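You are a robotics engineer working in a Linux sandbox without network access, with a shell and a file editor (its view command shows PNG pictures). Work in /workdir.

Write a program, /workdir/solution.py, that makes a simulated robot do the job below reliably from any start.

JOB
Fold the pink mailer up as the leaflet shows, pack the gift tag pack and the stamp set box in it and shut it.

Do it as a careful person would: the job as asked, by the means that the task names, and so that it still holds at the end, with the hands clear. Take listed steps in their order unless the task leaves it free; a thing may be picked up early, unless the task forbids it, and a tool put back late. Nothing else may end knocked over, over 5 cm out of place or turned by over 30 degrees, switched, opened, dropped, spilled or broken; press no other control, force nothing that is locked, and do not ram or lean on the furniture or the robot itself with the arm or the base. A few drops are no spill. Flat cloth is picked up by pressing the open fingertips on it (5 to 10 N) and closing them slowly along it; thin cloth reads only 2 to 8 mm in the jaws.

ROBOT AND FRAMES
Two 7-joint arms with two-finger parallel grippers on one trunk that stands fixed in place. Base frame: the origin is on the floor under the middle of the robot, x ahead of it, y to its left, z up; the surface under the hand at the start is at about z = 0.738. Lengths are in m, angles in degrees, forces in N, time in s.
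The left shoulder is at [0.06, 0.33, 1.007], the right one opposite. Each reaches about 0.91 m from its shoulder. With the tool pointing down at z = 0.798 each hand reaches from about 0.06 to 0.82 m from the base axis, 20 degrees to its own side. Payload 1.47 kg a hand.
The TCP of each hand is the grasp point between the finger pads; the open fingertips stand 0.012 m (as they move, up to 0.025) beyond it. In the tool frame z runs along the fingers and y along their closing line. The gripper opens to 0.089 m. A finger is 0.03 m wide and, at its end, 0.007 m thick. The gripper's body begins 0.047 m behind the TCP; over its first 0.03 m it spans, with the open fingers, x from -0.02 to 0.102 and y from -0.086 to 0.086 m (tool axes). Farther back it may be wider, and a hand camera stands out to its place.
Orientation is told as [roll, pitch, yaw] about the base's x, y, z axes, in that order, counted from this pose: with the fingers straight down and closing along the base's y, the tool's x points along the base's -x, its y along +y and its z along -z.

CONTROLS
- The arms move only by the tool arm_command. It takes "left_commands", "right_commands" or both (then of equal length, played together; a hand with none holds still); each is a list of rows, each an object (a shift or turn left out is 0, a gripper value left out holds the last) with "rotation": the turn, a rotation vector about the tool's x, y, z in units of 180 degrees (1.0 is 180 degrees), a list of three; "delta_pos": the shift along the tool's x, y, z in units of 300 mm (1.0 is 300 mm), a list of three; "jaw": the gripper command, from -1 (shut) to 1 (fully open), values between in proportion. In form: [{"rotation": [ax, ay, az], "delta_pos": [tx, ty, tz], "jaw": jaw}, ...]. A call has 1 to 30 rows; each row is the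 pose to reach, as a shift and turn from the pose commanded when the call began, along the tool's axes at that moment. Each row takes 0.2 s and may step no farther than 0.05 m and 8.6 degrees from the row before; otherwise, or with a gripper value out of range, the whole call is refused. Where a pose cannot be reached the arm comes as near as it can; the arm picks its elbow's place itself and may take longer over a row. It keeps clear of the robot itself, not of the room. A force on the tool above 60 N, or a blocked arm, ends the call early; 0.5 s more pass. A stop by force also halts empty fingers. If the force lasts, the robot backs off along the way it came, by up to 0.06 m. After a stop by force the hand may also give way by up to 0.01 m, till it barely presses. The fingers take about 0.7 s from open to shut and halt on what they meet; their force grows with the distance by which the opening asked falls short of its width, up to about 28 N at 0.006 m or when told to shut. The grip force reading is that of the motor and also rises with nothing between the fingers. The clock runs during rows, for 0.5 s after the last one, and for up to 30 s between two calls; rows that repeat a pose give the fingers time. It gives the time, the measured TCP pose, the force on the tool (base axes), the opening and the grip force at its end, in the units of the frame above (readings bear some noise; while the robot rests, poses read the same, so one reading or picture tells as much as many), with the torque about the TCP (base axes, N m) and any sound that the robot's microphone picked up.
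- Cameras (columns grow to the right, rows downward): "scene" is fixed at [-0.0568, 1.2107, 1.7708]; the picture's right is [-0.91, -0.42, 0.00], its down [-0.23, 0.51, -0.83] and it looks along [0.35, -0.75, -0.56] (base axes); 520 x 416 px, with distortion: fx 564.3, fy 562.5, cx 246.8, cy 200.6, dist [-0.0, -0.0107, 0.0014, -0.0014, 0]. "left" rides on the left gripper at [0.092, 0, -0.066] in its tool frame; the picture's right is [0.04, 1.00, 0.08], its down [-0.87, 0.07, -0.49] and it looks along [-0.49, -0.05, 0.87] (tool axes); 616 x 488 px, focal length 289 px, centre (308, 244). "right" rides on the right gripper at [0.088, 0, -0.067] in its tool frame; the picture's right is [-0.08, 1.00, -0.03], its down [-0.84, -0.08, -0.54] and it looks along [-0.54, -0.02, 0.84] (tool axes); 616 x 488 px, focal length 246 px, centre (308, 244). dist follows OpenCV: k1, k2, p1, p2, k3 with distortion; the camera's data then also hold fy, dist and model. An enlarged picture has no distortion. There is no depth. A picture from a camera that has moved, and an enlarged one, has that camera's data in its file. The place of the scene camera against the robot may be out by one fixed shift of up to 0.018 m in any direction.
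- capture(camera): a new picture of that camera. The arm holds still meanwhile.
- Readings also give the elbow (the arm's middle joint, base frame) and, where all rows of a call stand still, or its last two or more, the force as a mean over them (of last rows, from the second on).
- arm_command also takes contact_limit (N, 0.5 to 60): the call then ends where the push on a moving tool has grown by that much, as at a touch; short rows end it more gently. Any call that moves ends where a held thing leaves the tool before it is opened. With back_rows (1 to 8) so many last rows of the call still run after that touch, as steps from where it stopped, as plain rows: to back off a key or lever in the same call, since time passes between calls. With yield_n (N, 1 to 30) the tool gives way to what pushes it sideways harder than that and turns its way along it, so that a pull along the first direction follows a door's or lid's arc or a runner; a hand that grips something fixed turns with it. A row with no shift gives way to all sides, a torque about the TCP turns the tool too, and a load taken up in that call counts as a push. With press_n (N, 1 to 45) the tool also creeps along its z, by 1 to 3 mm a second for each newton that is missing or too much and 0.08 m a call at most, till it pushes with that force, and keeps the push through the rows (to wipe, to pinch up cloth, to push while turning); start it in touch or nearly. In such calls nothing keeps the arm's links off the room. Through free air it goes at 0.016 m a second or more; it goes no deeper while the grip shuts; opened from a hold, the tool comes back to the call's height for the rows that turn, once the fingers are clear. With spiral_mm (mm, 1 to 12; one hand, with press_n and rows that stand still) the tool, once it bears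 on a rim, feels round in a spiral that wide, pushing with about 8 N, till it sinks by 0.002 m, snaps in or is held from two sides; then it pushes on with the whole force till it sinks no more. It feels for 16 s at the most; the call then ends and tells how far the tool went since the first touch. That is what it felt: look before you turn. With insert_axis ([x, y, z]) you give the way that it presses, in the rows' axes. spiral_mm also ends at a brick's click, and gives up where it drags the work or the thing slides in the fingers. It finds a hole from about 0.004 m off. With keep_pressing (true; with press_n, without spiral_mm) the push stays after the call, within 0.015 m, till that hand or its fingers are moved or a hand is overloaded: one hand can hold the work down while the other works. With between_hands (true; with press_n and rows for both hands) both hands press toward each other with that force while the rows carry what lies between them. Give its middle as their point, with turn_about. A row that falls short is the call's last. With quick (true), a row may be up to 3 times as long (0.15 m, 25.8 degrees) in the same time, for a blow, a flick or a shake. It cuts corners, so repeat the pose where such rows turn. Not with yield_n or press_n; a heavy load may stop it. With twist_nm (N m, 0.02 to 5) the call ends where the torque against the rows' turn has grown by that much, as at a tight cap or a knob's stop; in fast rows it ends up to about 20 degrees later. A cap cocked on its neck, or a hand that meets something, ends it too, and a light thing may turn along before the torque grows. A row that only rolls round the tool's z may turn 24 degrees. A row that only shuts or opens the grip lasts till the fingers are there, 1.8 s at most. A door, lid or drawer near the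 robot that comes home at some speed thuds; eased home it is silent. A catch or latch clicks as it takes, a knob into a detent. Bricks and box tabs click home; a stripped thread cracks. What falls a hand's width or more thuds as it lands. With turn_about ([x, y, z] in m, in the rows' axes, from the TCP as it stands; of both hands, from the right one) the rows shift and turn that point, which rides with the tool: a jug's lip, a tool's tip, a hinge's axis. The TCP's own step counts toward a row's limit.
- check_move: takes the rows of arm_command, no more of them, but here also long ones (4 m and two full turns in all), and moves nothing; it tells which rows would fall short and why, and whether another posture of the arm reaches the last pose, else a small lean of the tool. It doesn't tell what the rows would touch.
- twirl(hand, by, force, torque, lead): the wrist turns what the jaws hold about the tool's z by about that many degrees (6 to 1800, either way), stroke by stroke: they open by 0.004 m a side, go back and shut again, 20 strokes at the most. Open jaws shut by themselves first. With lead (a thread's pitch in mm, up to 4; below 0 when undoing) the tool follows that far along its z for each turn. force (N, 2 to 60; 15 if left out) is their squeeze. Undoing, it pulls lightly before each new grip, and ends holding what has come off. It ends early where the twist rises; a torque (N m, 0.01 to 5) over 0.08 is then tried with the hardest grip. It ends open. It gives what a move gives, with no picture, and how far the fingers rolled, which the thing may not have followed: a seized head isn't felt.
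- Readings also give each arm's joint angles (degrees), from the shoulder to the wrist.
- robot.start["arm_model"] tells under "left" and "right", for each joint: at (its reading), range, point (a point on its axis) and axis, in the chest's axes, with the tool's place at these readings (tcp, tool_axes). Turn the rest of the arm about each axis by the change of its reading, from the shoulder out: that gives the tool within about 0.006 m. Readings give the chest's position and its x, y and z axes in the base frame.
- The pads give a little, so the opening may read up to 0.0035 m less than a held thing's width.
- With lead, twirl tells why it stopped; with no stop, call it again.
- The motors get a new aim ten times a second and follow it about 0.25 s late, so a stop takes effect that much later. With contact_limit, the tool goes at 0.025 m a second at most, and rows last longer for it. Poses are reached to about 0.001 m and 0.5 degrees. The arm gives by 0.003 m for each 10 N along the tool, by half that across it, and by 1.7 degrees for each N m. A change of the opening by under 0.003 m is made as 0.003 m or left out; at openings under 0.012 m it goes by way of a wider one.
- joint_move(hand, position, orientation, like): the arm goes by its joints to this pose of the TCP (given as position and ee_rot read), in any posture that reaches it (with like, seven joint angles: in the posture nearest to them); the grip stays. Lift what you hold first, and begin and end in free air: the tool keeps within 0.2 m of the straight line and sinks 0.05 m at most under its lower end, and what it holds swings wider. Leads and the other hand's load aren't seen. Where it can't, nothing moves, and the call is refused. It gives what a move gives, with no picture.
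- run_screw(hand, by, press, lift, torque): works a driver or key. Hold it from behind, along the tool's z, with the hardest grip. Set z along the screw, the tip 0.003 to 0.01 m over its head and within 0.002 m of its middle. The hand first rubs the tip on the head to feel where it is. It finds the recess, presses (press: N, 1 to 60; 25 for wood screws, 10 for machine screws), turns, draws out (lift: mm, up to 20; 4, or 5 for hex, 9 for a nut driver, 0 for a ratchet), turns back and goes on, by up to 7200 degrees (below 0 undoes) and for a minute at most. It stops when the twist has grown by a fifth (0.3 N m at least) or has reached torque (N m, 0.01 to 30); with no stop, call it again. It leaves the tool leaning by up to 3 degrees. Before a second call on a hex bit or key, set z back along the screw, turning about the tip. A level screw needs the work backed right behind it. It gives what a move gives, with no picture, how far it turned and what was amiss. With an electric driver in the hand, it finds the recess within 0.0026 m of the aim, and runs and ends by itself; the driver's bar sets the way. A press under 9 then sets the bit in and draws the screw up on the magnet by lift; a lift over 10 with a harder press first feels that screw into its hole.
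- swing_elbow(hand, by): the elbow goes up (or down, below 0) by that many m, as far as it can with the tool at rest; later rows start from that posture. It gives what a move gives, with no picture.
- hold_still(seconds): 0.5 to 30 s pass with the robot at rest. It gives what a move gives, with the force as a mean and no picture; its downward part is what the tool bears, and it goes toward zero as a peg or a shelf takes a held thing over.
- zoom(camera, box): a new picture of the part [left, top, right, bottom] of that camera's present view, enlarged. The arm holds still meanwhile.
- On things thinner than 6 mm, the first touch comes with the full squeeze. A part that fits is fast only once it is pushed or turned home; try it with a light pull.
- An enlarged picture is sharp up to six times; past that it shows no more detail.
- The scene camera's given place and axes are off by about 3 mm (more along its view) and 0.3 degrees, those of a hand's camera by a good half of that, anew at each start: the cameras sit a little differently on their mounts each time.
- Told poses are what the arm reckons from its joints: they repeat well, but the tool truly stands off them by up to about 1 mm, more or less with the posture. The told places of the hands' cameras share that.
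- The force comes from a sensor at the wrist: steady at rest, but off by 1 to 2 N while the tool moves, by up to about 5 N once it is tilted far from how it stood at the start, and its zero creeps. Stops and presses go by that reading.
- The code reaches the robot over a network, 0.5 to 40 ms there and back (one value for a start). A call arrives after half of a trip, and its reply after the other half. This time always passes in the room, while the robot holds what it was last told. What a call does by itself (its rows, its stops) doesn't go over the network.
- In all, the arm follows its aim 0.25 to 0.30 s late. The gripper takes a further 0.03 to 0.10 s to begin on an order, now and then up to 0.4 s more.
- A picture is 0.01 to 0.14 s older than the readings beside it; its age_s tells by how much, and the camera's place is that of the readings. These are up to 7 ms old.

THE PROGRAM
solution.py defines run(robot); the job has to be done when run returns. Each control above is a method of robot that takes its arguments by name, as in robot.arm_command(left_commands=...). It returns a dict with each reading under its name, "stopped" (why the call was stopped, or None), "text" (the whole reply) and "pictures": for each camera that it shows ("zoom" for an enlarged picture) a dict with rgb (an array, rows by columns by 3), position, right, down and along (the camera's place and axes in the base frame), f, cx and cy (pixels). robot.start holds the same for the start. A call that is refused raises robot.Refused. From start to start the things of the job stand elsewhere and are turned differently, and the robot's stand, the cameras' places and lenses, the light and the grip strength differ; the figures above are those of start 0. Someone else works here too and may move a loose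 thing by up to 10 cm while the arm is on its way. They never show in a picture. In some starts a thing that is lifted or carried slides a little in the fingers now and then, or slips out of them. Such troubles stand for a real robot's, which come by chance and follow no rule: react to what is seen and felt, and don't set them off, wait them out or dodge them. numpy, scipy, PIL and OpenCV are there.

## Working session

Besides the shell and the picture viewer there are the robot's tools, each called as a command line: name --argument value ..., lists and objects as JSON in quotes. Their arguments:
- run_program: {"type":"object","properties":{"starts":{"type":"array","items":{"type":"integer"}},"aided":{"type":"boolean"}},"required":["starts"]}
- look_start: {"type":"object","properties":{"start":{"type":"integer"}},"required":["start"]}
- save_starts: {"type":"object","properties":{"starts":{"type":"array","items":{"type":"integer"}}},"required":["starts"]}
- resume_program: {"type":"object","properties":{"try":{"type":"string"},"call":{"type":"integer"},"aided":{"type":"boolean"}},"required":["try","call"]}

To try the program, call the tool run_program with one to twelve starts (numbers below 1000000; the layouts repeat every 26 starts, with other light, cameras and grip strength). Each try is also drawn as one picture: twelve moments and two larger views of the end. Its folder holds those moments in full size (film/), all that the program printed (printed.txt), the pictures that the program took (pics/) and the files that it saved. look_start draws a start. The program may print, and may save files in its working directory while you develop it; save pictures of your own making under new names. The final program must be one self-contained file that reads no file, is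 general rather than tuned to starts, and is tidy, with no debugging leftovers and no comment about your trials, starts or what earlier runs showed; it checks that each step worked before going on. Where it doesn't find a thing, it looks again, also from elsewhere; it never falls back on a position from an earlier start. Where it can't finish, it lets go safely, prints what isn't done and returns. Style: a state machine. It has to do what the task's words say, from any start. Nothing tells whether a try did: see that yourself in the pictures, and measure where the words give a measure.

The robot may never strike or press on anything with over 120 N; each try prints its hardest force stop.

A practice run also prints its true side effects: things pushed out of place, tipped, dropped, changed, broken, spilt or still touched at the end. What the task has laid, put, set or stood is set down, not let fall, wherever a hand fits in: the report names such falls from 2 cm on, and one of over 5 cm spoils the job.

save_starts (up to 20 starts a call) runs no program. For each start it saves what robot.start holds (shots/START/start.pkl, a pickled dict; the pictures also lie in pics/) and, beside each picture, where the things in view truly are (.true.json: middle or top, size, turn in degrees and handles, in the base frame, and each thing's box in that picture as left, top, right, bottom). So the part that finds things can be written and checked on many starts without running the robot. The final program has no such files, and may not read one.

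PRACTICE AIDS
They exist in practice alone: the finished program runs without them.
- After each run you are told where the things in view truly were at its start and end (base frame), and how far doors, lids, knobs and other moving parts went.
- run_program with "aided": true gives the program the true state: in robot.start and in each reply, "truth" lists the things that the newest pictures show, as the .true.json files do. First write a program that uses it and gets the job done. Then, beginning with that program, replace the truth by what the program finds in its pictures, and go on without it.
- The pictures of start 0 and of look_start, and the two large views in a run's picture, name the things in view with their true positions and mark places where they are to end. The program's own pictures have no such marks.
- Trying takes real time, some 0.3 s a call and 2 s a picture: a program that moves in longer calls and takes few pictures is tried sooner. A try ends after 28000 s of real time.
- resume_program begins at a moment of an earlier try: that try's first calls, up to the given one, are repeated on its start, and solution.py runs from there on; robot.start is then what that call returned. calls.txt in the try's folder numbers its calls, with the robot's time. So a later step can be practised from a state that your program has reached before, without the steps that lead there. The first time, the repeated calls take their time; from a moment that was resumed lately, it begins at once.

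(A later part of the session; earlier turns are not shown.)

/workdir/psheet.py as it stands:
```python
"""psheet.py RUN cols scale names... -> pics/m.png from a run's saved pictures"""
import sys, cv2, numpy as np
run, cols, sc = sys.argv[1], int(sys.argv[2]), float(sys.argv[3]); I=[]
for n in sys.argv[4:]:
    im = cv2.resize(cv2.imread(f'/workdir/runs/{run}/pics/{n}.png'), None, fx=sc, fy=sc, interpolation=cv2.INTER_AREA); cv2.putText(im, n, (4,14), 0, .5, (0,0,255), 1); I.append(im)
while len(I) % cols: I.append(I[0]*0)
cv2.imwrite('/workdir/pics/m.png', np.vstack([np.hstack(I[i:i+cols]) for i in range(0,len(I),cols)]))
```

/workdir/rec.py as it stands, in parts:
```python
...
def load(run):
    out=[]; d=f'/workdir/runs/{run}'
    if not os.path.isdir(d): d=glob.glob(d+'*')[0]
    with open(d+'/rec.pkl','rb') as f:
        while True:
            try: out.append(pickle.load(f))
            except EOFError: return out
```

```bash
cd /workdir && python3 psheet.py 093_start140 4 0.55 120_left 121_right 147_left 148_right 150_left 151_right 174_left 175_right 177_left 178_right 189_left 190_right
```

```text
(no output)
```

View /workdir/pics/m.png

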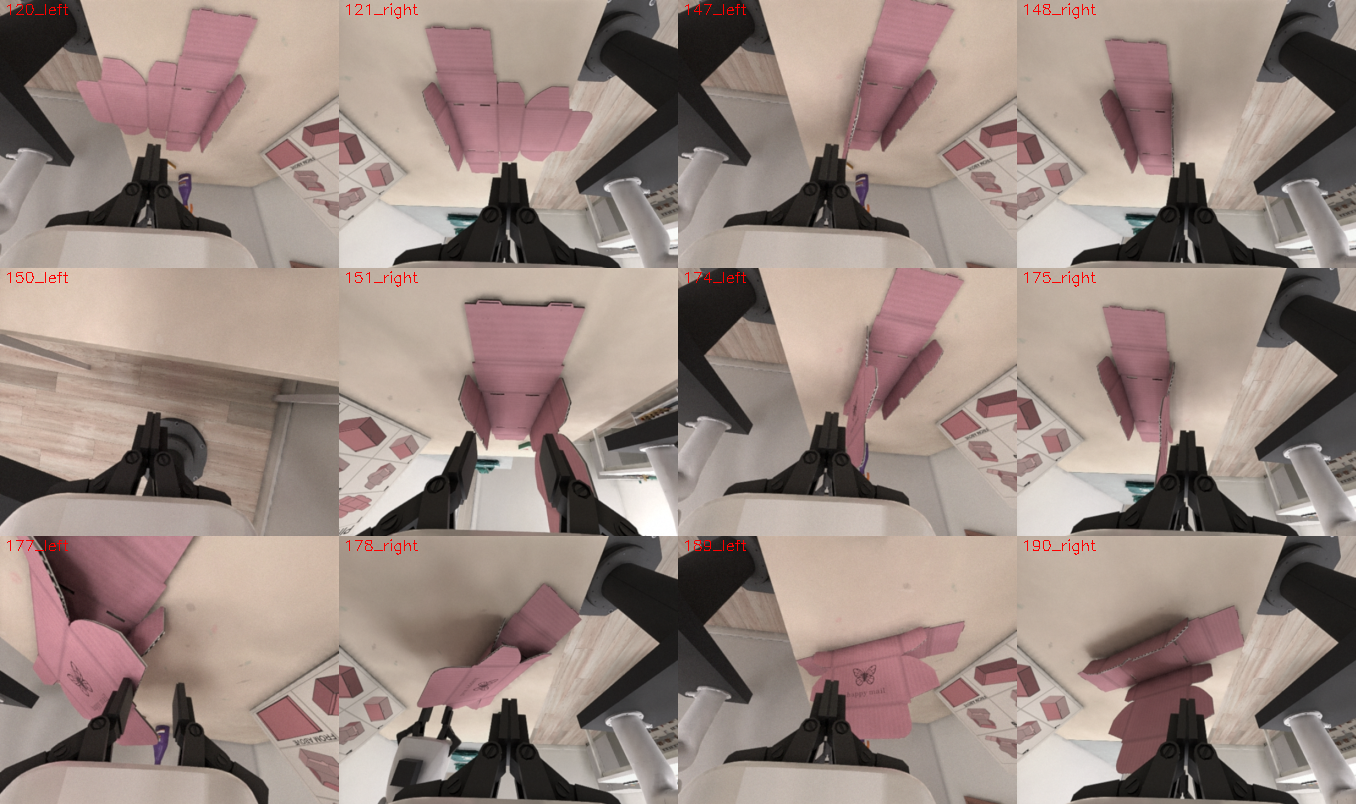

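```bash
cd /workdir && sed -n 345,602p src/job.py
```

```text
        self.hands.travel({pusher: [tip(165, 0), tip(165, -115)]})
        self.go(pusher, tip(112, -115), *[tip(112, -58)] * 3, tip(112, -80), tip(170, -80)); st(self, 'lid pushed')
        self.eyes.expect(angles={'back wall': 88})

    def reach_under(self, pusher, above, beside, under):
        """Tips the held mailer up and brings a finger under its side wall, as long as that is seen to stay up."""
        def tipped(angle):
            return self.wall_grip(self.holder, 88, 0).swung(self.frame.to_base([SIDE[self.holder] * 89, 0, 0]),
                                                            self.frame.axes[:, 1] * SIDE[self.holder] * angle)
        for path in ([above, beside], [under]):
            self.hands.move({self.holder: [tipped(9)], pusher: path}, holding=True); st(self, 'lifted')
            tilt = self.eyes.tilt(pusher, tipped); log('  TILT', tilt)
            if tilt < 7:
                self.hands.move({self.holder: [tipped(9), tipped(9 - tilt)], pusher: [beside, above]})
                raise Trouble('the mailer has turned in the fingers')

    def roll_side_wall(self, pusher):
        """Rolls a side wall over the ears.  Returns whether its tabs clicked home and it bears a finger."""
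        holder = OTHER[pusher]

        def tip(u, z, out=45, jaw=0):
            return self.frame.pose(pusher, u, 4, z, 180, out=out, near=-5, jaw=jaw, spot=(0, 0, 1))

        def arc(angle, radius=106, **how):
            return tip(88.3 + radius * cos(angle), 1.5 + radius * sin(angle), **how)

        def pinch(u, z):
            return tip(u, z, -8, 96.5 - u)
        self.hold(holder, 50 if self.angle(f'{holder} outer wall') > 80 else 25)
        self.raise_back_wall(pusher)
        panels = self.eyes.loose = [f'{pusher} {part}' for part in ('outer wall', 'wall top', 'inner wall')]
        if pusher in self.rolled:
            self.go(pusher, tip(165, 110), tip(115, 78, 36, 54), tip(60, 74, 30, 54), tip(52, 66, 24, 52)); st(self, 'level')
        else:
            self.hands.heard = ''
            self.reach_under(pusher, tip(234, 70, 36), tip(230, 9, 36), tip(196, 9))
            self.hands.move({holder: [self.wall_grip(holder, 89, 0)], pusher: [arc(12), arc(20)]}, holding=True); st(self, 'lowered')
            self.go(pusher, arc(32), arc(45), arc(60, 100), arc(75, 98, out=42, jaw=25), arc(88, 96, out=40, jaw=50),
                    tip(74, 94, 36, 54), tip(60, 82, 30, 54), tip(52, 66, 24, 54)); st(self, 'level')
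            self.rolled.add(pusher)
        clicks = self.hands.heard.count('click')
        for _ in range(5):
            self.go(pusher, tip(50, 53, 16, 50), tip(48, 40, 7, 46), tip(48, 27, -3, 45),
                    pinch(55.5, 19), pinch(61, 15), stride=8); st(self, 'down')
            if self.hands.force(pusher)[2] > 10:
                continue
            # The tabs jam on the floor unless the fingertip rises as it pushes them toward their slots.
            self.go(pusher, pinch(69, 19), *[pinch(80, 21)] * 2, stride=2.5); st(self, 'g')
            self.go(pusher, tip(82, 21, -8, 12), *[tip(86, z, -8, 4) for z in (21, 21, 21, 21, 21, 16, 12, 12)]); st(self, 'i')
            self.go(pusher, *[pinch(66, 15)] * 3); st(self, 'j')
            if self.hands.heard.count('click') > clicks:
                break
        self.go(pusher, tip(70, 16, 0, 30), tip(70, 80, 0, 30), tip(81, 80, 0, 0))
        self.hands.press(pusher, tip(81, 66, 0, 0), 18); st(self, 'pressed %.0f' % self.frame.from_base(self.hands.pose[pusher].point)[2])
        latched = 'click' in self.hands.heard and self.frame.from_base(self.hands.pose[pusher].point)[2] > 56
        self.hands.lift(pusher)
        self.go(pusher, tip(81, 90, 0, 0), tip(130, 120, 10, 0))
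        self.eyes.expect(angles=zip(panels, (90, 90, 90) if latched else (50, 52, 62)))
        self.eyes.expect(angles={f'{pusher} front ear': 90, f'{pusher} back ear': 90})
        self.eyes.loose = [] if latched else panels[:1]
        return latched

    # the items

    def inside(self, item):
        return (np.abs(self.frame.from_base(item.frame.origin)[:2]) < [80, 52]).all()

    def hand_for(self, item):
        return 'right' if self.bench.from_base(item.frame.origin)[0] > 0 else 'left'

    def too_far(self, item):
        return max(self.distance(self.hand_for(item), item.frame.origin) - EASY_REACH, 0)

    def over_item(self, hand, item, z, jaw):
        """A pose that leans clear of the mailer's walls, or as far as the arm's length asks for."""
        out, near = 0, -5
        if self.inside(item):
            out, near = -0.25 * SIDE[hand] * self.frame.from_base(item.frame.origin)[0], -9
        elif self.too_far(item):
            out, near = self.lean_for_reach(hand, item.frame)
            out, z = np.clip(out, -10, 10), min(z, 130)
        dip = (jaw / 2 + 6) * abs(sin(out)) + 15.5 * abs(sin(near))
        return item.frame.pose(hand, 0, 0, z + max(dip - 5.5, 0), 180, out, near, jaw)

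    def take(self, name):
        """Grips an item across its width.  Returns the hand and the item."""
        def at(z, play):
            return self.over_item(hand, item, z, item.width + play)
        item = self.locate(name)
        hand, play = self.hand_for(item), 10 if self.inside(item) else 26
        if self.inside(item):
            self.hands.travel({OTHER[hand]: [self.aside(OTHER[hand])]})
        for _ in range(3):
            self.hands.travel({hand: [at(200, play)]})
            self.hands.travel({hand: [at(70, play)] * 4})
            if self.inside(item):
                break       # it has just been seen from above, and from here the front wall hides it
            aim, item = item, find_item(self.eyes.views([hand]), name, self.frame.origin[2])
            self.items[name] = item; seen_item(self, name, item)
            if not item:
                raise Trouble(f'the {name} is no longer where it was')
            item.frame = aim.frame.moved(item.frame.origin, wrap(item.frame.heading - aim.frame.heading, 180))
            if np.abs(item.corners() - aim.corners()).max() < 25:
                break
        self.go(hand, at(30, play))
        if not self.go(hand, at(GRIP_HEIGHT + 3, play), stride=5, contact_limit=8):
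            raise Trouble(f'a finger met something beside the {name}')
        self.go(hand, *[at(GRIP_HEIGHT, -4)] * 3); st(self, 'gripped %.0f' % self.hands.reply[hand + '_finger_force'])
        if not -3 < self.hands.opening(hand) - item.width < 6:
            raise Trouble(f'the {name} is not between the fingers')
        self.hands.load[hand] = self.hands.pose[hand]
        return hand, item

    def set_down(self, hand, pose):
        """Lowers the item in this hand till it rests, which it should at this pose, and lets go of it."""
        self.go(hand, pose.but(-Z * 4), stride=4, contact_limit=4.5, holding=True); st(self, 'down %.0f' % (self.hands.pose[hand].point[2] - pose.point[2]))
        here = self.hands.pose[hand].but(Z, jaw=pose.jaw + 9)
        if here.point[2] > pose.point[2] + ITEM_HEIGHT + 3:
            raise Trouble('the item met something on its way down')
        del self.hands.load[hand]
        self.go(hand, here, here, here, here.but(Z * 100))

    def way_out(self, name):
        """The shift that takes this item out of the room that the blank sweeps as it is turned and pushed."""
        u, v, _ = self.edge.from_base(self.locate(name).corners()).T
        lack = np.sqrt(np.maximum((SWEEP + 8) ** 2 - (v - np.clip(v, 100, 200)) ** 2, 0)) - u * np.sign(u.sum())
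        return self.edge.axes[:, 0] * np.sign(u.sum()) * max(lack.max(), 0)

    def clear(self, name):
        hand, _ = self.take(name)
        self.put_aside(hand, name, self.way_out(name) + self.edge.axes[:, 0] * SIDE[hand] * 6)

    def put_aside(self, hand, name, shift):
        held = self.hands.pose[hand]
        self.go(hand, held.but(Z * 6), held.but(Z * 6 + shift), holding=True)
        self.set_down(hand, held.but(shift))
        self.items[name] = find_item(self.eyes.views([hand]), name, self.frame.origin[2])
        self.watch()

    def look_inside(self, name):
        """Notes the item as packed where it lies in one half of the mailer, clear of the wings and the tuck flap."""
        hand, idle = self.nearer_first(self.bench.origin)
        above, here = self.frame.pose(hand, -35, 8, 190, 270), self.hands.pose[hand]
        self.hands.travel({idle: [self.past_the_wing(self.hands.pose[idle], self.aside(idle)), self.aside(idle)]})
        self.hands.travel({hand: [here.but(Z * (above.point - here.point)), *[above] * 3]})
        item = self.items[name] = find_item(self.eyes.views([hand]), name, self.frame.origin[2] + BOARD); seen_item(self, name, item)
        if item:
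            u, v, _ = self.frame.from_base(item.corners()).T
            if np.abs(u).max() < 74 and np.abs(v + 5).max() < 56.5 and (self.packed or u.min() * u.max() > 0):
                self.packed[name] = u.mean()
        self.watch()

    def past_the_wing(self, pose, other):
        """The pose at which the way between one over the mailer and another one has passed the lid's wing."""
        across = self.frame.axes[:, 0]
        return pose.but(across * np.clip((other.point - pose.point) @ across, -180, 180))

    def pack(self, name):
        self.leave_front_wall()
        hand, item = self.take(name)
        if self.too_far(item) and not self.inside(item):
            return self.put_aside(hand, name, -self.edge.axes[:, 1] * (self.too_far(item) + 20))
        held = self.hands.pose[hand]
        way = -1 if any(u * SIDE[hand] > 0 for u in self.packed.values()) else 1
        if not self.inside(item):
            self.eyes.measure(self.eyes.views([OTHER[hand]]))
        self.eyes.filled = True

        def put(height, slid=0):
            return self.frame.pose(hand, way * (58 - item.width / 2), item.length / 2 - 48 - slid, GRIP_HEIGHT + height,
                                   180, out=-6 * way, near=-9, jaw=held.jaw)
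        self.hands.move({hand: [held.but(Z * 80), self.past_the_wing(put(82, -9), held), put(82, -9), put(77), put(77)],
                         OTHER[hand]: [self.aside(OTHER[hand])]}, holding=True); st(self, 'above')
        carried = find_item([self.eyes.views([hand])[0].carried(put(77), held)], name, item.frame.origin[2])
        slid = item.frame.from_base(carried.frame.origin)[1] if carried else 0; log('slid %.1f' % slid, carried and 'dl %.1f' % (carried.length - item.length))
        slid -= np.clip(slid, -3, 3)
        self.confirm(hand)
        self.go(hand, put(72, slid), holding=True)
        self.set_down(hand, put(BOARD, slid))
        self.look_inside(name)

    # the lid

    def fold_tuck(self, pusher):
        def on_tuck(angle, u=44, jaw=0):
            upright = self.frame.pose(pusher, u, -58, 178 + u * .36, 90, out=70, jaw=jaw)
            return upright.swung(self.frame.to_base([0, -58, 166.5]), self.frame.axes[:, 0] * -angle)
        self.hold(OTHER[pusher], ASIDE)
        self.hands.travel({pusher: [on_tuck(0, 130, 70)] * 2})
        with self.folding({'tuck flap': 62}):
            self.go(pusher, on_tuck(0, jaw=70), *[on_tuck(0)] * 3); st(self, 'tuck gripped')
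            self.go(pusher, *map(on_tuck, np.linspace(0, 122, 12))); st(self, 'tuck folded')
            self.go(pusher, *map(on_tuck, np.linspace(122, 66, 5)), *[on_tuck(66, jaw=40)] * 2, on_tuck(66, 130, 40))

    def fold_wing(self, pusher):
        def tip(u, v, jaw=0, z=118):
            return self.frame.pose(pusher, u, v - 56, z, 90, out=72, jaw=jaw, spot=(0, 0, -1))
        self.hold(OTHER[pusher], ASIDE)
        self.hands.travel({pusher: [tip(160, 0, z=175), tip(145, -40, z=160)]})
        with self.folding({f'{pusher} lid wing': 92}):
            self.go(pusher, tip(112, -40), tip(112, -5), tip(107, 14, 25), tip(95, 28, 50), tip(77, 34, 60)); st(self, 'wing up')
            self.go(pusher, tip(55, 27, 50), tip(45, 18, 30), *[tip(45, 11, 13)] * 2); st(self, 'wing pinched')
            self.hands.wait(3)
            self.go(pusher, tip(50, 25, 45), tip(75, 30, 50), tip(120, 30, 50))

    def shut(self):
        """Closes the lid with the tuck flap caged between the fingers, against the other hand as a stop."""
        pusher, holder = self.nearer_first(self.bench.origin)
        ajar = max(self.angle('lid'), 0)
        if ajar < 10:
            self.hold(self.holder or pusher)
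        self.leave_front_wall()

        def behind(u, v, z):
            place = Frame(self.frame.to_base([SIDE[holder] * u, v, 0]), self.frame.heading - SIDE[holder] * 24)
            return place.pose(holder, 0, 0, z, 180, out=55, spot=(15.5, 0, 0))

        def cage(lid, tuck, near=0, lift=0, jaw=None):
            lid += ajar * (1 - lid / 69)
            v = 104.6 * sin(lid) + 30 * sin(lid + tuck) - 1.5 * cos(lid + tuck)
            z = 104.6 * cos(lid) + 30 * cos(lid + tuck) + 1.5 * sin(lid + tuck)
            jaw = jaw or (v * cos(lid) - z * sin(lid) + 1.5) / cos(lid + near)
            return self.frame.pose(pusher, 0, v - 54, z + 62.3 + lift, 270, near=near, jaw=jaw, spot=(0, 0, 1))

        def top(v, z, jaw=75, near=-5):
            return self.frame.pose(pusher, 0, v, z, 270, near=near, jaw=jaw, spot=(0, 0, -1))
        self.hands.travel({holder: [behind(190, -20, 170), behind(170, -90, 120), *[behind(120, -90, 60)] * 2]})
        self.confirm(pusher)
        self.go(holder, behind(0, -80, 35), behind(0, -57, 35)); st(self, 'behind')
        self.hands.travel({pusher: [self.lookout(pusher).but(jaw=65), *[cage(0, 60, lift=45, jaw=65)] * 2]})
        with self.folding({'lid': 91, 'tuck flap': 90}):
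            self.go(pusher, cage(-2, 60, jaw=65), cage(3, 85, jaw=65), cage(10, 105, jaw=55), cage(12, 107), stride=15); st(self, 'caged')
            self.go(pusher, cage(20, 112), cage(32, 118), cage(45, 123, -5), stride=15); st(self, 'half')
            self.go(pusher, cage(58, 125, -10), stride=15); st(self, 'over')
            self.go(pusher, cage(69, 122, -12), stride=10); st(self, 'entered')
            self.go(pusher, top(-4, 76), stride=3); st(self, 'in')
            self.go(pusher, top(-3, 65), stride=10); st(self, 'down')
            self.go(pusher, top(-2, 90), top(35, 90, 0, 0)); st(self, 'up')
            self.hands.press(pusher, top(35, 64, 0, 0), 10); st(self, 'pressed %.0f' % self.frame.from_base(self.hands.pose[pusher].point)[2])
            self.hands.lift(pusher)
            self.go(pusher, top(35, 130, 0, 0))
            self.go(holder, behind(0, -80, 35), behind(120, -90, 110))

    # letting go

    def let_go(self):
        """Puts back what is carried, opens the fingers and draws both hands back and up."""
        for hand, taken in list(self.hands.load.items()):
            if self.hands.opening(hand) > taken.jaw + 1:
                raised = self.hands.pose[hand].but(Z * (taken.point[2] + 80 - self.hands.pose[hand].point[2]))
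                self.go(hand, raised, self.past_the_wing(raised, taken), taken.but(Z * 80), taken.but(Z * 25))
                self.set_down(hand, taken)
        hands = sorted(HANDS, key=lambda hand: hand == self.holder)
        self.hands.load, self.holder = {}, None
        for hand in hands:
            self.hands.draw_back(hand, self.frame.origin[2] + 200)
```

```bash
cd /workdir && cat src/motion.py src/eyes.py
```

```text
# ---------------------------------------------------------------- moving the hands

DOWN = np.diag([-1.0, 1.0, -1.0])
FULL_JAW = 88.8
GIVE = 0.25                     # mm that the arm yields for each newton


def finger_reach(jaw):
    """How far the fingertips stand beyond the TCP at this opening."""
    return np.interp(jaw, [0, 15, 30, 45, 60, 75, FULL_JAW], [24, 24.7, 24.5, 23.2, 20.8, 17, 12])


class Pose:
    """A hand's pose, told by a point at its fingertips.

    yaw counts on past a half turn, so that blends stay in the wrist's range; lean is a level rotation vector.
    spot names the point: (x, y, finger) is that far from the tip of finger 1 or -1, or from midway for 0.
    """

    def __init__(self, point, yaw, lean=(0, 0), jaw=0.0, spot=(0, 0, 0)):
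        self.values = np.r_[point, yaw, lean, jaw, spot].astype(float)
        self.point, self.yaw, self.lean, self.jaw, self.spot = self.values[:3], yaw, self.values[4:6], jaw, spot
        self.axes = rotation([*lean, 0]) @ rotation(Z * yaw) @ DOWN
        self.tcp = self.point - self.axes @ [spot[0], spot[1] + spot[2] * jaw / 2, finger_reach(jaw)]

    @classmethod
    def of_axes(cls, point, axes, near_yaw, jaw, spot=(0, 0, 0)):
        turn = axes @ DOWN
        hinge = np.cross(Z, turn[:, 2])
        lean = hinge / max(np.linalg.norm(hinge), 1e-9) * math.degrees(math.atan2(np.linalg.norm(hinge), turn[2, 2]))
        yaw = bearing((rotation(-lean) @ turn)[:, 0])
        return cls(point, near_yaw + wrap(yaw - near_yaw), lean[:2], jaw, spot)

    def blend(self, other, share):
        values = self.values + (other.values - self.values) * share
        return Pose(values[:3], values[3], values[4:6], values[6], values[7:])

    def but(self, shift=0, jaw=None):
        return Pose(self.point + shift, self.yaw, self.lean, self.jaw if jaw is None else jaw, self.spot)

    def swung(self, pivot, turn):
        """This pose turned about a point by a rotation vector."""
        turn = rotation(turn)
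        return Pose.of_axes(pivot + turn @ (self.point - pivot), turn @ self.axes, self.yaw, self.jaw, self.spot)


class Frame:
    """A level frame on the table; heading is the bearing of its v axis."""

    def __init__(self, origin, heading):
        self.origin, self.heading = np.array(origin, float), heading
        self.axes = rotation(Z * (heading - 90))

    def to_base(self, point):
        return self.origin + np.asarray(point) @ self.axes.T

    def from_base(self, point):
        return (np.asarray(point) - self.origin) @ self.axes

    def turned(self, angle):
        return Frame(self.origin, wrap(self.heading + angle))

    def moved(self, origin, turn):
        return Frame(origin, self.heading + turn)

    def pose(self, hand, u, v, z, spin, out=0, near=0, jaw=0, spot=(0, 0, 0)):
        """A pose that mirrors with the hand: u counts toward that hand's side.

        The camera sticks out toward the robot at spin 0, toward the other hand at 90 and away from the robot
        at 180.  The hand leans to its own side by out and toward the robot by near.
        """
        side = SIDE[hand]
        yaw = self.heading - side * spin
        lean = rotation(self.axes[:, 0] * near) @ rotation(self.axes[:, 1] * side * out)
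        return Pose.of_axes(self.to_base([side * u, v, z]), lean @ rotation(Z * yaw) @ DOWN, yaw, jaw,
                            (spot[0], -side * spot[1], -side * spot[2]))


class Hands:
    """Turns paths of poses into rows for arm_command.  load tells where a hand took up what it carries."""

    def __init__(self, robot):
        self.robot, self.reply, self.heard = robot, robot.start, ''
        self.pose, self.aim, self.load = {}, {}, {}
        self.height_error, self.have_touched = dict.fromkeys(HANDS, 0), set()
        for hand in HANDS:
            spin = 360 if self.reply[f'{hand}_joint angles'][6] > 0 else 0
            self.take_measured(hand, -SIDE[hand] * spin, self.opening(hand))

    def measured(self, hand):
        axes = Rotation.from_euler('xyz', self.reply[f'{hand}_ee_rot'], degrees=True).as_matrix() @ DOWN
        return np.array(self.reply[f'{hand}_position']) * 1000 - Z * self.height_error[hand], axes

    def force(self, hand):
        return np.array(self.reply[f'{hand}_wrist_force'])

    def opening(self, hand):
        return self.reply[f'{hand}_grip_width'] * 1000

    def take_measured(self, hand, near_yaw, jaw):
        tcp, axes = self.measured(hand)
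        self.pose[hand] = Pose.of_axes(tcp + axes[:, 2] * finger_reach(jaw), axes, near_yaw, jaw)
        self.aim[hand] = tcp - GIVE * self.force(hand), axes

    def touched(self, hand, height):
        """Corrects a hand that met the table at this height over it, and the other one till it has felt for itself."""
        for each in {hand} | set(HANDS) - self.have_touched:
            self.height_error[each] += height
            self.pose[each] = self.pose[each].but(-Z * height)
            self.aim[each] = self.aim[each][0] - Z * height, self.aim[each][1]
        self.have_touched.add(hand)

    def wait(self, seconds):
        self.reply = self.robot.hold_still(seconds=seconds)
        self.heard += self.reply['text']

    def raise_elbow(self, hand):
        """Untwists the upper arm, which keeps the elbow clear of the walls and of what stands on the table."""
        with contextlib.suppress(self.robot.Refused):
            _, tilt, twist, *_ = self.reply[f'{hand}_joint angles']
            if abs(twist) > 20 and abs(tilt * sin(twist)) > 5:
                self.reply = self.robot.swing_elbow(hand=hand, by=0.3)
                self.take_measured(hand, self.pose[hand].yaw, self.pose[hand].jaw)
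            pan, tilt, twist, *others = self.reply[f'{hand}_joint angles']
            if abs(twist) > 25:
                self.reply = self.robot.joint_move(hand=hand, position=self.reply[f'{hand}_position'],
                                                   orientation=self.reply[f'{hand}_ee_rot'],
                                                   like=[pan + twist, float(tilt * cos(twist)), 0, *others])
                self.take_measured(hand, self.pose[hand].yaw, self.pose[hand].jaw); log('  #%d untwist' % CALL[0], hand[0], '%.0f>%.0f' % (twist, self.reply[f'{hand}_joint angles'][2]))

    def steps(self, paths, stride, swing):
        """Cuts the paths, which are played together, into steps of at most stride mm and swing degrees."""
        steps, last = [], {hand: self.pose[hand] for hand in paths}
        for index in range(max(map(len, paths.values()))):
            goal = {hand: path[min(index, len(path) - 1)] for hand, path in paths.items()}
            count = 1
            for hand in paths:
                fine = [last[hand].blend(goal[hand], share) for share in np.linspace(0, 1, 9)]
                for a, b in zip(fine, fine[1:]):
                    need = max(np.linalg.norm(b.tcp - a.tcp) / stride, abs(b.jaw - a.jaw) / 20,
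                               angle_between(a.axes, b.axes) / swing)
                    count = max(count, math.ceil(8 * need - 0.01))
            steps += [{hand: last[hand].blend(goal[hand], (i + 1) / count) for hand in paths} for i in range(count)]
            last = goal
        return steps

    def row(self, hand, pose):
        tcp, axes = self.aim[hand]
        return {'delta_pos': ((pose.tcp - tcp) @ axes / 300).tolist(),
                'rotation': (rotation_vector(axes.T @ pose.axes) / 180).tolist(),
                'jaw': float(np.clip(2 * pose.jaw / FULL_JAW - 1, -1, 1))}

    def move(self, paths, stride=30, swing=8, holding=False, **options):
        """Plays {hand: poses}.  Returns False where the touch asked for with contact_limit ended it."""
        steps = self.steps(paths, stride, swing)
        while steps:
            if any(angle_between(self.aim[hand][1], steps[0][hand].axes) > max(swing, 8.5) for hand in paths):
                steps.insert(0, {hand: self.pose[hand] for hand in paths})
            batch = steps[:30]
            rows = {f'{hand}_commands': [self.row(hand, step[hand]) for step in batch] for hand in paths}
            self.reply = self.robot.arm_command(**rows, **options)
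            self.heard += self.reply['text']
            stopped = self.reply['stopped'] or ''
            row = re.search(r'row (\d+)', stopped)
            done = int(row.group(1)) if row else len(batch)
            for hand, goal in batch[done - 1].items():
                tcp, axes = self.measured(hand)
                if stopped or 'press_n' in options:
                    self.take_measured(hand, goal.yaw, goal.jaw)
                elif np.linalg.norm(tcp - goal.tcp) > 8 + 2 * GIVE * np.linalg.norm(self.force(hand)):
                    self.take_measured(hand, goal.yaw, goal.jaw)
                    raise Trouble(f'the {hand} hand fell short of its place')
                else:
                    self.pose[hand], self.aim[hand] = goal, (goal.tcp, goal.axes)
                    off = max(np.linalg.norm(tcp - goal.tcp), 2 * angle_between(axes, goal.axes))
                    if off > 1 and np.linalg.norm(self.force(hand)) < 4:
                        self.aim[hand] = tcp, axes
            if 'as much as was asked' in stopped:
                return False
            if stopped and (holding or 'left the tool' not in stopped):
                raise Trouble(stopped)
            if stopped:
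                steps = self.steps({hand: [step[hand] for step in steps[done - 1:]] for hand in paths}, stride, swing)
            else:
                steps = steps[done:]
        return True

    def travel(self, paths):
        """A fast move through free air."""
        self.move(paths, stride=80, swing=22, quick=True)

    def press(self, hand, pose, force):
        """Sets the fingertips down at this pose and leaves them pressing."""
        self.move({hand: [pose.but(Z * 2)]})
        self.move({hand: [pose] * 3}, press_n=force, keep_pressing=True)

    def lift(self, *hands):
        """Takes pressing hands off the work."""
        self.nudge({hand: self.pose[hand].but(Z * 22) for hand in hands})

    def nudge(self, goals):
        """A short move of hands that may be under load.  How far the arms had yielded shows only afterwards."""
        rows = {f'{hand}_commands': [self.row(hand, goal)] * 3 for hand, goal in goals.items()}
        self.reply = self.robot.arm_command(**rows)
        self.heard += self.reply['text']
        for hand, goal in goals.items():
            self.take_measured(hand, goal.yaw, goal.jaw)

    def draw_back(self, hand, height):
        """Opens the fingers a little, backs the hand off along them and raises it to this height."""
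        self.take_measured(hand, self.pose[hand].yaw, self.opening(hand))
        self.nudge({hand: self.pose[hand].but(jaw=min(self.opening(hand) + 15, FULL_JAW))})
        for step in range(11):
            pose = self.pose[hand]
            if step > 1 and pose.point[2] > height - 10:
                break
            self.nudge({hand: pose.but(-pose.axes[:, 2] * 30 if step < 4 else Z * 30)})


# Each item's colours, as weights of red, green and blue: its border, then the emblem on its white label.
ITEMS = {'gift tag pack': (((0.5, 0, -0.5), (0, 1, -1)), (-0.5, 1, -0.5)),
         'stamp set box': (((-1, 0.5, 0.5), (-1.2, 1.2, 0)), (1, -0.5, -0.5))}
ITEM_HEIGHT = 17
CONTENTS = grid([-64, 64], [-52, 48], [BOARD, BOARD + ITEM_HEIGHT]).reshape(-1, 3)
PLACE = {'x': 20, 'y': 20, 'heading': 8}


class Item:
    """A small box whose length lies along the v axis of its frame."""

    def __init__(self, x, y, z, heading, width, length):
        self.values = np.array([x, y, z, heading, width, length], float)
        self.frame, self.width, self.length = Frame([x, y, z], heading), width, length

    def corners(self):
        cube = grid([-0.5, 0.5], [-0.5, 0.5], [0, 1]).reshape(-1, 3)
        return self.frame.to_base(cube * [self.width, self.length, ITEM_HEIGHT])


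def item_outlines(view, name):
    """Outlines, in pixels, of whatever has this item's colour round its emblem or, lying face down, all over."""
    borders, emblem = ITEMS[name]
    rgb = cv2.GaussianBlur(view.rgb, (3, 3), 0.6)
    border = np.min([tint(rgb, weights) for weights in borders], 0)
    marked = tint(rgb, emblem) > 0.15
    for level in (0.08, 0.16):
        blobs = cv2.dilate(np.uint8(border > level), np.ones((5, 5)))
        for blob in cv2.findContours(blobs, cv2.RETR_EXTERNAL, cv2.CHAIN_APPROX_SIMPLE)[0]:
            blob = cv2.convexHull(blob)
            if cv2.contourArea(blob) < 250:
                continue
            inside = cv2.fillConvexPoly(np.zeros_like(blobs), blob, 1) > 0
            rim = inside & (border > max(0.07, 0.33 * np.percentile(border[inside], 95)))
            plain = rim.sum() > 0.65 * inside.sum()
            if plain or rim.sum() > 30 and (marked & inside & ~rim).sum() > 0.008 * inside.sum():
                yield cv2.convexHull(cv2.findNonZero(np.uint8(rim)))[:, 0].astype(float), plain


def fit_item(view, outline, guess, spreads):
    """The item near the guess that fills this outline best, and by how many mm it misses."""
    ways = np.array([cos(np.arange(0, 360, 7.5)), sin(np.arange(0, 360, 7.5))])
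    pixel = np.linalg.norm(guess.frame.origin - view.origin) / view.focal

    def misses(values):
        return ((view.project(Item(*values).corners()) @ ways).max(0) - (outline @ ways).max(0) - 0.5) * pixel
    values = least_squares(lambda values: np.r_[misses(values) / 3, (values - guess.values) / spreads], guess.values).x
    return Item(*values), np.abs(misses(values)).mean()


def find_item(views, name, height):
    """The item as it lies at this height, from the view that shows it best, or None."""
    found = []
    for view in views:
        for outline, plain in item_outlines(view, name):
            low, high = (np.float32(view.meet(outline, z)[:, :2]) for z in (height, height + ITEM_HEIGHT))
            area, common = cv2.intersectConvexConvex(cv2.convexHull(low), cv2.convexHull(high))
            if not 2000 < area < 8000 or low[:, 0].min() < 150:
                continue
            middle, sides, angle = cv2.minAreaRect(common)
            guess = Item(*middle, height, wrap(angle + 90 * (sides[1] > sides[0]), 180), *sorted(sides))
            item, miss = fit_item(view, outline, guess, [30, 30, 0.1, 30, 30, 30])
            cut_off = np.isnan(view.sample(view.pink, item.corners()[None])).any()
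            if miss < 3 and 36 < item.width < 62 and 1.45 < item.length / item.width < 2.1:
                doubt = miss + 3 * cut_off + 6 * plain + np.linalg.norm(item.frame.origin - view.origin) / 300
                found.append((doubt, len(found), item))
    return min(found)[2] if found else None


class Eyes:
    """Keeps track of where the mailer is and how far each crease is folded.  Loose panels may stand at any angle."""

    def __init__(self, robot, hands):
        self.robot, self.hands = robot, hands; self.misfit = 0
        self.cameras = {hand: Camera(hand) for hand in HANDS}
        self.state, self.loose, self.filled = {'z': NOMINAL_TABLE, **dict.fromkeys(PANELS, 0)}, [], False

    def views(self, hands):
        return [View(self.robot.capture(camera=hand)['pictures'][hand], self.cameras[hand], self.hands)
                for hand in hands]

    def expect(self, frame=None, angles=()):
        if frame:
            self.state.update(x=frame.origin[0], y=frame.origin[1], heading=wrap(frame.heading))
        self.state.update(angles)

    def tilt(self, hand, tipped):
        """By how much this hand sees the mailer tilted, where tipped(angle) is the pose that should tilt it so."""
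        view, = self.views([hand])
        return min(range(13), key=lambda angle: discord([view.carried(tipped(angle), tipped(0))], self.state, 0.25))

    def find_flat(self, views):
        state = fit(views, find_blank(views, self.state['z']), {**PLACE, 'z': 15}, (0.125, 0.25, 0.5))
        if mismatch(views, state) > 0.15:
            raise Trouble('the flat mailer is not to be seen')
        self.state.update(state)

    def calibrate(self, views):
        """Learns the errors of the cameras from several views of the flat blank."""
        if max(mismatch([view], self.state) for view in views) > 0.15:
            raise Trouble('the mailer has been moved')
        spreads = {(camera, i): spread for camera in self.cameras.values() for i, spread in enumerate(CAMERA_SPREAD)}
        self.state = fit(views, self.state, {**PLACE, 'z': 10, **spreads}, (0.25, 1))
        for camera in self.cameras.values():
            camera.error = np.array([self.state.pop((camera, i)) for i in range(len(CAMERA_SPREAD))])

    def measure(self, views):
        """Measures the mailer's place and its loose panels.  Returns how far it was from its expected place."""
        for searching in (False, True):
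            state = search_near(views, self.state) if searching else self.state
            for view in views if self.filled else ():
                view.hide(frame_of(state).to_base(CONTENTS))
            spreads = {**PLACE, **{wall: 5 for wall in ('front wall', 'back wall') if state.get(wall, 0) > 20}}
            state = fit(views, state, spreads, (0.125, 0.25, 0.5))
            for panel in self.loose:
                state = best_of(views, [({**state, panel: state[panel] + change}, min(abs(change), 30) / 2)
                                        for change in range(-150, 151, 10) if -60 < state[panel] + change < 115])
            spreads.update(dict.fromkeys(self.loose, 6))
            state = fit(views, state, spreads, (0.25, 0.5, 1) if self.loose else (1,))
            misfit = mismatch(views, state); self.misfit = misfit
            if misfit < 0.2:
                break
        else:
            raise Trouble('the mailer does not look as it should')
        moved = np.linalg.norm(frame_of(state).to_base(CONTENTS) - frame_of(self.state).to_base(CONTENTS), axis=1).max()
        self.state = {**state, 'heading': wrap(state['heading'])}
        return moved
```

```bash
cd /workdir && cmp solution.py final/solution_090.py && echo same; cat mk.sh src/shim.py src/dev.py; cat src/xp3.py; cat r.sh; cat src/xold.py
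```

```text
same
#!/bin/bash
# mk.sh "files" [try call]
cd /workdir; cat $1 src/shim.py > solution.py
if [ -n "$2" ]; then echo "RESUME = ('$2', $3)" >> solution.py; else echo "RESUME = (None, 0)" >> solution.py; fi
python3 -c "import ast;ast.parse(open('solution.py').read())"

# ---- development only: record replies, replay them up to a resumed call
import pickle as _pk, os as _os, time as _time
class _Shim:
    def __init__(self, robot, old, upto):
        self._r = robot; self.Refused = robot.Refused; self._old = []; self._n = 0
        self._f = open('rec.pkl', 'wb')
        if old:
            with open(f'/workdir/runs/{old}/rec.pkl', 'rb') as f:
                self._old = [_pk.load(f) for _ in range(upto + 1)]
        self.start = self._old.pop(0)[1] if old else robot.start
        self._put('start', self.start)
    def _put(self, name, r): _pk.dump((name, r), self._f); self._f.flush()
    def __getattr__(self, name):
        def call(**kw):
            self._n += 1; CALL[0] = self._n
            if self._old:
                n, r = self._old.pop(0)
                assert n == name, f'replay differs at call {self._n}: {n} vs {name}'
                if not self._old: log('=== RESUMED')
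            else:
                try: r = getattr(self._r, name)(**kw)
                except self.Refused as e: r = str(e)
            self._put(name, r)
            if isinstance(r, str): raise self.Refused(r)
            if 'left_elbow' in r: REPLIES.append({k: v for k, v in r.items() if 'elbow' in k or 'joint' in k})
            if 'truth' in r: TRUTH[0] = r; ALL.update({k: {**v, 'call': self._n} for k, v in truth(r).items()})
            return r
        return call
_run = run
def run(robot):
    t0 = _time.time()
    try: _run(_Shim(robot, *RESUME))
    except Exception as e:
        import traceback; log('EXC', repr(e), [f'{f.name}:{f.lineno}' for f in traceback.extract_tb(e.__traceback__)])
    finally: JOB and arms(JOB[0]); log('real time %.0f' % (_time.time() - t0))
# ---- development only
_log = open('log.txt', 'w')
def log(*a): print(*a, file=_log, flush=True)
np.set_printoptions(precision=1, suppress=True, linewidth=200)
def truth(r): return {t['name'].replace('pink mailer ', '').replace('left', 'R').replace('right', 'left').replace('R', 'right'): t for t in r.get('truth', [])}
def short(n): return ''.join(w[0] for w in n.split()) if ' ' in n else n
_seen = {}
def angles(r, full=False):
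    t = truth(r); m = t.get('pink mailer'); out = []
    if m: out.append('M(%.0f %.0f %.0f) %.0f t%d' % (*np.array(m['centre']) * 1000, wrap(m['yaw'] - 90), m['tilt']))
    for k, v in sorted(t.items()):
        if 'now' in v and (abs(v['now'] - _seen.get(k, 0)) > 1.4 or full):
            _seen[k] = v['now']; out.append(f"{short(k)}={v['now']:.0f}")
    return ' '.join(out)
def st(job, tag, full=False):
    H = job.hands; s = f"#{CALL[0]} {H.reply['time_s']:.0f}s {tag}"
    for h in HANDS:
        A = Frame([0, 0, 0], wrap(job.frame.heading, 180)).axes; F = H.force(h) @ A; e = (H.measured(h)[0] - H.pose[h].tcp) @ A
        if np.linalg.norm(F) > 1.5 or np.linalg.norm(e) > 2: s += ' %s:F(%.0f %.0f %.0f)e(%.0f %.0f %.0f)' % (h[0].upper(), *F, *e)
        if abs(H.opening(h) - H.pose[h].jaw) > 3.5: s += ' %s:w%.1f' % (h[0].upper(), H.opening(h))
    extra = [l[:150] for l in H.reply['text'].split('\n') if l and not l.startswith(('left_', 'right_', 'chest', 'time_s', 'left joints', 'right joints', 'the forces', 'force', 'mean'))]
    extra = [e for e in extra if 'as much as was asked' not in e]
    log(s, angles(TRUTH[0] or H.reply, full), *extra)
    if HOOK: HOOK[0](tag)
HOOK = []; CALL = [0]; TRUTH = [{}]



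ALL = {}
def seen(job, panels=()):
    S = job.eyes.state; m = ALL.get('pink mailer'); out = ''
    if m and m['call'] > CALL[0] - 3:
        e = (np.array([S['x'], S['y'], S['z'] + 1.6]) - np.array(m['centre']) * 1000) @ job.frame.axes; dh = wrap(S['heading'] - m['yaw'] + 90)
        if abs(e).max() > 2.4 or abs(dh) > 1.4: out += ' ERR(%.0f %.0f %.0f) %.0f' % (*e, dh)
    for p in panels: out += ' %s=%.0f/%s' % (short(p), S[p], ('%.0f' % ALL[p]['now'] + '?' * (ALL[p]['call'] < CALL[0] - 2)) if p in ALL else '')
    if job.eyes.misfit > .08: out += ' mis%.2f' % job.eyes.misfit
    if out: log('  #%d see' % CALL[0] + out)
def seen_item(job, name, item):
    t = ALL.get(name); out = 'None' if item is None else '%s' % job.frame.from_base(item.frame.origin).round()
    if t and item: out += ' err%s %.0f t%d' % (((item.frame.origin + Z * 8.5 - np.array(t['centre']) * 1000) @ job.frame.axes).round(), wrap(item.frame.heading - t['yaw'], 90), t['tilt'])
    log('  #%d %s' % (CALL[0], name[:5]), out)
def where(e):
    import traceback; return '>'.join(f.name for f in traceback.extract_tb(e.__traceback__)[2:])
def guard(job, state, visits):
    JOB[:] = [job]
    limit = dict(SURVEY=3, LINE_UP=11, FRONT_WALL=3, BACK_WALL=4, EARS=4, SIDE_WALLS=6, PACK=6, FLAPS=5, SHUT=3, DONE=1, RECOVER=3)
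    n = visits[State.RECOVER, state]
    if visits[state, state] >= limit[state.name] + 3 * n or n >= 3: raise RuntimeError('guard ' + state.name)


def arms(job):
    """how far out and how low the elbows and how near to their limits the joints came"""
    for h in HANDS:
        Q = np.array([r[h + '_joint angles'] for r in REPLIES[6:]]); P = job.edge.from_base(np.array([r[h + '_elbow'] for r in REPLIES[6:]]) * 1000)
        log('ARM', h[0], 'u%.0f z%.0f' % ((P[:, 0] * SIDE[h]).max(), P[:, 2].min()), 'j3 %.0f j4 %.0f j5 %.0f j7 %.0f' % tuple(abs(Q).max(0)[[2, 3, 4, 6]]))
REPLIES = []; JOB = []
def run(robot):
    J, H = prefix(robot, 'ears done', 2); pusher = 'right'; holder = 'left'; self = J
    tip = lambda u, v, z=24: self.frame.pose(pusher, u, v, z, 180, out=55)
    self.go(pusher, tip(160, -115, 125), tip(112, -115, 125), tip(112, -58, 125)); st(self, 'lid pushed', True)
    self.hands.wait(1)
    self.go(pusher, tip(112, -80, 125), tip(170, -80, 125)); st(self, 'lid free')
    self.look()
    tip = lambda u, z, out=45, jaw=0, v=4: J.frame.pose(pusher, u, v, z, 180, out=out, near=-5, jaw=jaw, spot=(0, 0, 1))
    arc = lambda a, r=106, **k: tip(88.3 + r * cos(a), 1.5 + r * sin(a), **k)
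    self.hands.move({holder: [self.on_front_wall(holder, 88, 0).swung(self.frame.to_base([SIDE[holder] * 89, 0, 0]), self.frame.axes[:, 1] * SIDE[holder] * 9)], pusher: [tip(238, 50), tip(238, 9)]}); st(self, 'lifted')
    self.go(pusher, tip(196, 9)); st(self, 'under')
    self.hands.move({holder: [self.on_front_wall(holder, 89, 0)], pusher: [arc(12), arc(20)]}); st(self, 'lowered')
    self.go(pusher, arc(32), arc(45), arc(60, 100), arc(75, 98, out=42, jaw=25), arc(88, 96, out=40, jaw=50)); st(self, 'upright')
    self.go(pusher, tip(74, 94, 36, 54), tip(60, 82, 30, 54), tip(52, 66, 24, 54)); st(self, 'level')
    self.go(pusher, tip(50, 53, 16, 50), tip(52, 41, 9, 41), stride=10); st(self, 'down')
    self.go(pusher, tip(56, 34, 4, 35), stride=8); st(self, 'd')
    self.go(pusher, tip(48, 27, -3, 45), tip(55.6, 20, -8, 40.4), stride=8); st(self, 'nearly')
    self.go(pusher, tip(63.4, 16, -8, 32.5)); st(self, 'e')
    self.go(pusher, tip(69, 16.7, -8, 27)); st(self, 'f')
    self.go(pusher, tip(74, 17.4, -8, 21.5)); st(self, 'f2')
    self.go(pusher, tip(79.5, 18.2, -8, 16)); st(self, 'g')
    self.go(pusher, tip(79.5, 14, -8, 16)); st(self, 'h')
    self.go(pusher, *[tip(82, 14, -8, 12)] * 2); st(self, 'i')
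    self.go(pusher, *[tip(85, 14, 0, 0)] * 2); st(self, 'pinched', True)
    J.go(pusher, *[tip(70, 16, 0, 30)] * 2, tip(70, 85, 0, 30)); st(J, 'side done', True)
    self.go(pusher, tip(85, 80, 0, 0))
    self.hands.press(pusher, tip(85, 66, 0, 0), 15); st(self, 'pressed')
    self.go(pusher, tip(85, 100, 0, 0)); st(self, 'up')
    J.leave_front_wall('left')
    H.travel({'left': [J.parked('left', 180)], 'right': [J.parked('right', 270, 40)]})
    J.look(); J.grip_front_wall('right'); J.roll2('left'); J.leave_front_wall('right')
#!/bin/bash
# r.sh TRY CALL [patch] : dev build that replays TRY's own methods up to CALL and goes on with the present ones
cd /workdir; echo "use_old('$1', $2)" > /tmp/uo.py
./mk.sh "src/head.py src/dev.py src/motion.py src/model.py src/vision.py src/eyes.py src/job.py src/machine.py src/xold.py /tmp/uo.py $3" $1 $2
def use_old(run, upto):
    """until call upto, the methods are those of that run"""
    src = open(f'/workdir/runs/{run}/solution.py').read(); import re as _re
    for cls in ('Hands', 'Eyes', 'Worker', 'Job'):
        m = _re.search(r'^class %s\b.*?(?=^\S)' % cls + '', src[src.index('class ' + cls):].replace('class ' + cls, 'class ' + cls, 1) , _re.S | _re.M)
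        a = src.index('\nclass ' + cls); a = src.index('\n', a + 1); b = a + _re.search(r'\n\S', src[a:]).start()
        ns = {}; exec('class O:' + src[a:b], globals(), ns); C = globals()[cls]
        for name, old in vars(ns['O']).items():
            if callable(old) and not name.startswith('__'):
                new = vars(C).get(name, old)
                setattr(C, name, (lambda o, n: lambda *a, **k: (o if CALL[0] < upto else n)(*a, **k))(old, new))
```

```bash
cd /workdir && python3 - <<'E'
import json,numpy as np
for n in ['147_left','174_left','175_right','177_left','178_right','189_left','190_right','204_left']:
    d=json.load(open(f'runs/093_start140/pics/{n}.json')); print(n,{k:(np.round(v,3).tolist() if not isinstance(v,str) else v) for k,v in d.items() if k in('position','along','right')})
E
python3 psheet.py 093_start140 2 1 174_left 175_right 177_left 178_right
```

```text
147_left {'position': [0.518, 0.396, 0.998], 'right': [0.962, 0.268, -0.044], 'along': [0.198, -0.802, -0.564]}
174_left {'position': [0.516, 0.41, 0.997], 'right': [0.963, 0.265, -0.046], 'along': [0.195, -0.805, -0.561]}
175_right {'position': [0.595, -0.115, 1.0], 'right': [-0.984, -0.177, -0.021], 'along': [-0.113, 0.714, -0.691]}
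177_left {'position': [0.703, 0.33, 0.887], 'right': [0.971, 0.21, -0.116], 'along': [0.11, -0.818, -0.564]}
178_right {'position': [0.596, -0.115, 1.0], 'right': [-0.984, -0.177, -0.021], 'along': [-0.114, 0.714, -0.69]}
189_left {'position': [0.515, 0.414, 0.997], 'right': [0.964, 0.264, -0.036], 'along': [0.199, -0.803, -0.561]}
190_right {'position': [0.595, -0.111, 1.0], 'right': [-0.984, -0.178, -0.022], 'along': [-0.114, 0.715, -0.69]}
204_left {'position': [0.517, 0.391, 0.998], 'right': [0.964, 0.264, -0.042], 'along': [0.197, -0.805, -0.559]}
```

View /workdir/pics/m.png

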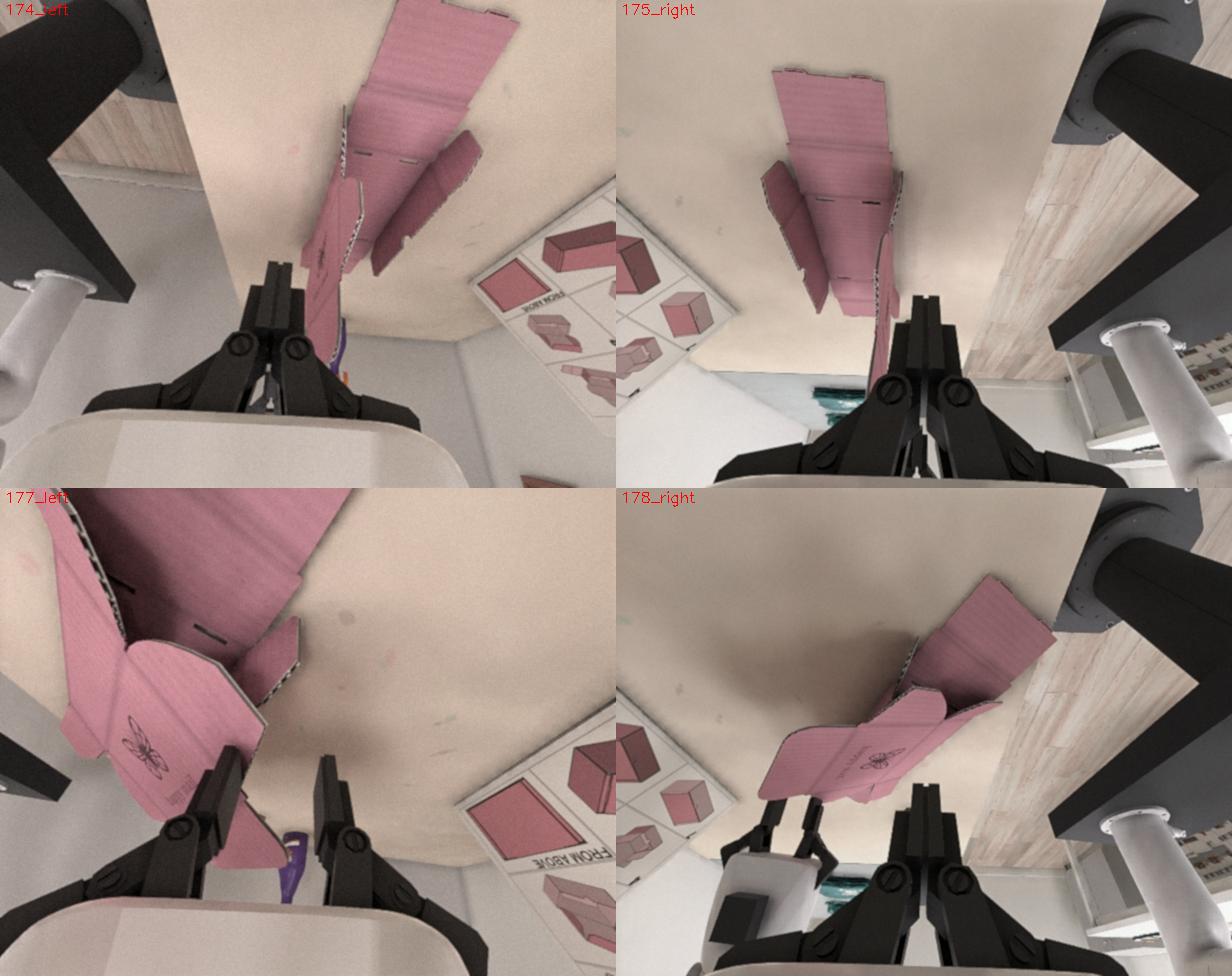

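```bash
cd /workdir
python3 - <<'E'
import glob,cv2,numpy as np
P=sorted(glob.glob('/workdir/runs/090_start100/pics/*.png'))
P=[p for p in P if 85<int(p.split('/')[-1][:3])<215]
I=[]
for p in P:
    im=cv2.resize(cv2.imread(p),None,fx=.33,fy=.33,interpolation=cv2.INTER_AREA); cv2.putText(im,p.split('/')[-1][:-4],(4,14),0,.45,(0,0,255),1); I.append(im)
while len(I)%7: I.append(I[0]*0)
cv2.imwrite('/workdir/pics/m.png',np.vstack([np.hstack(I[i:i+7]) for i in range(0,len(I),7)]))
E
```

```text
(no output)
```

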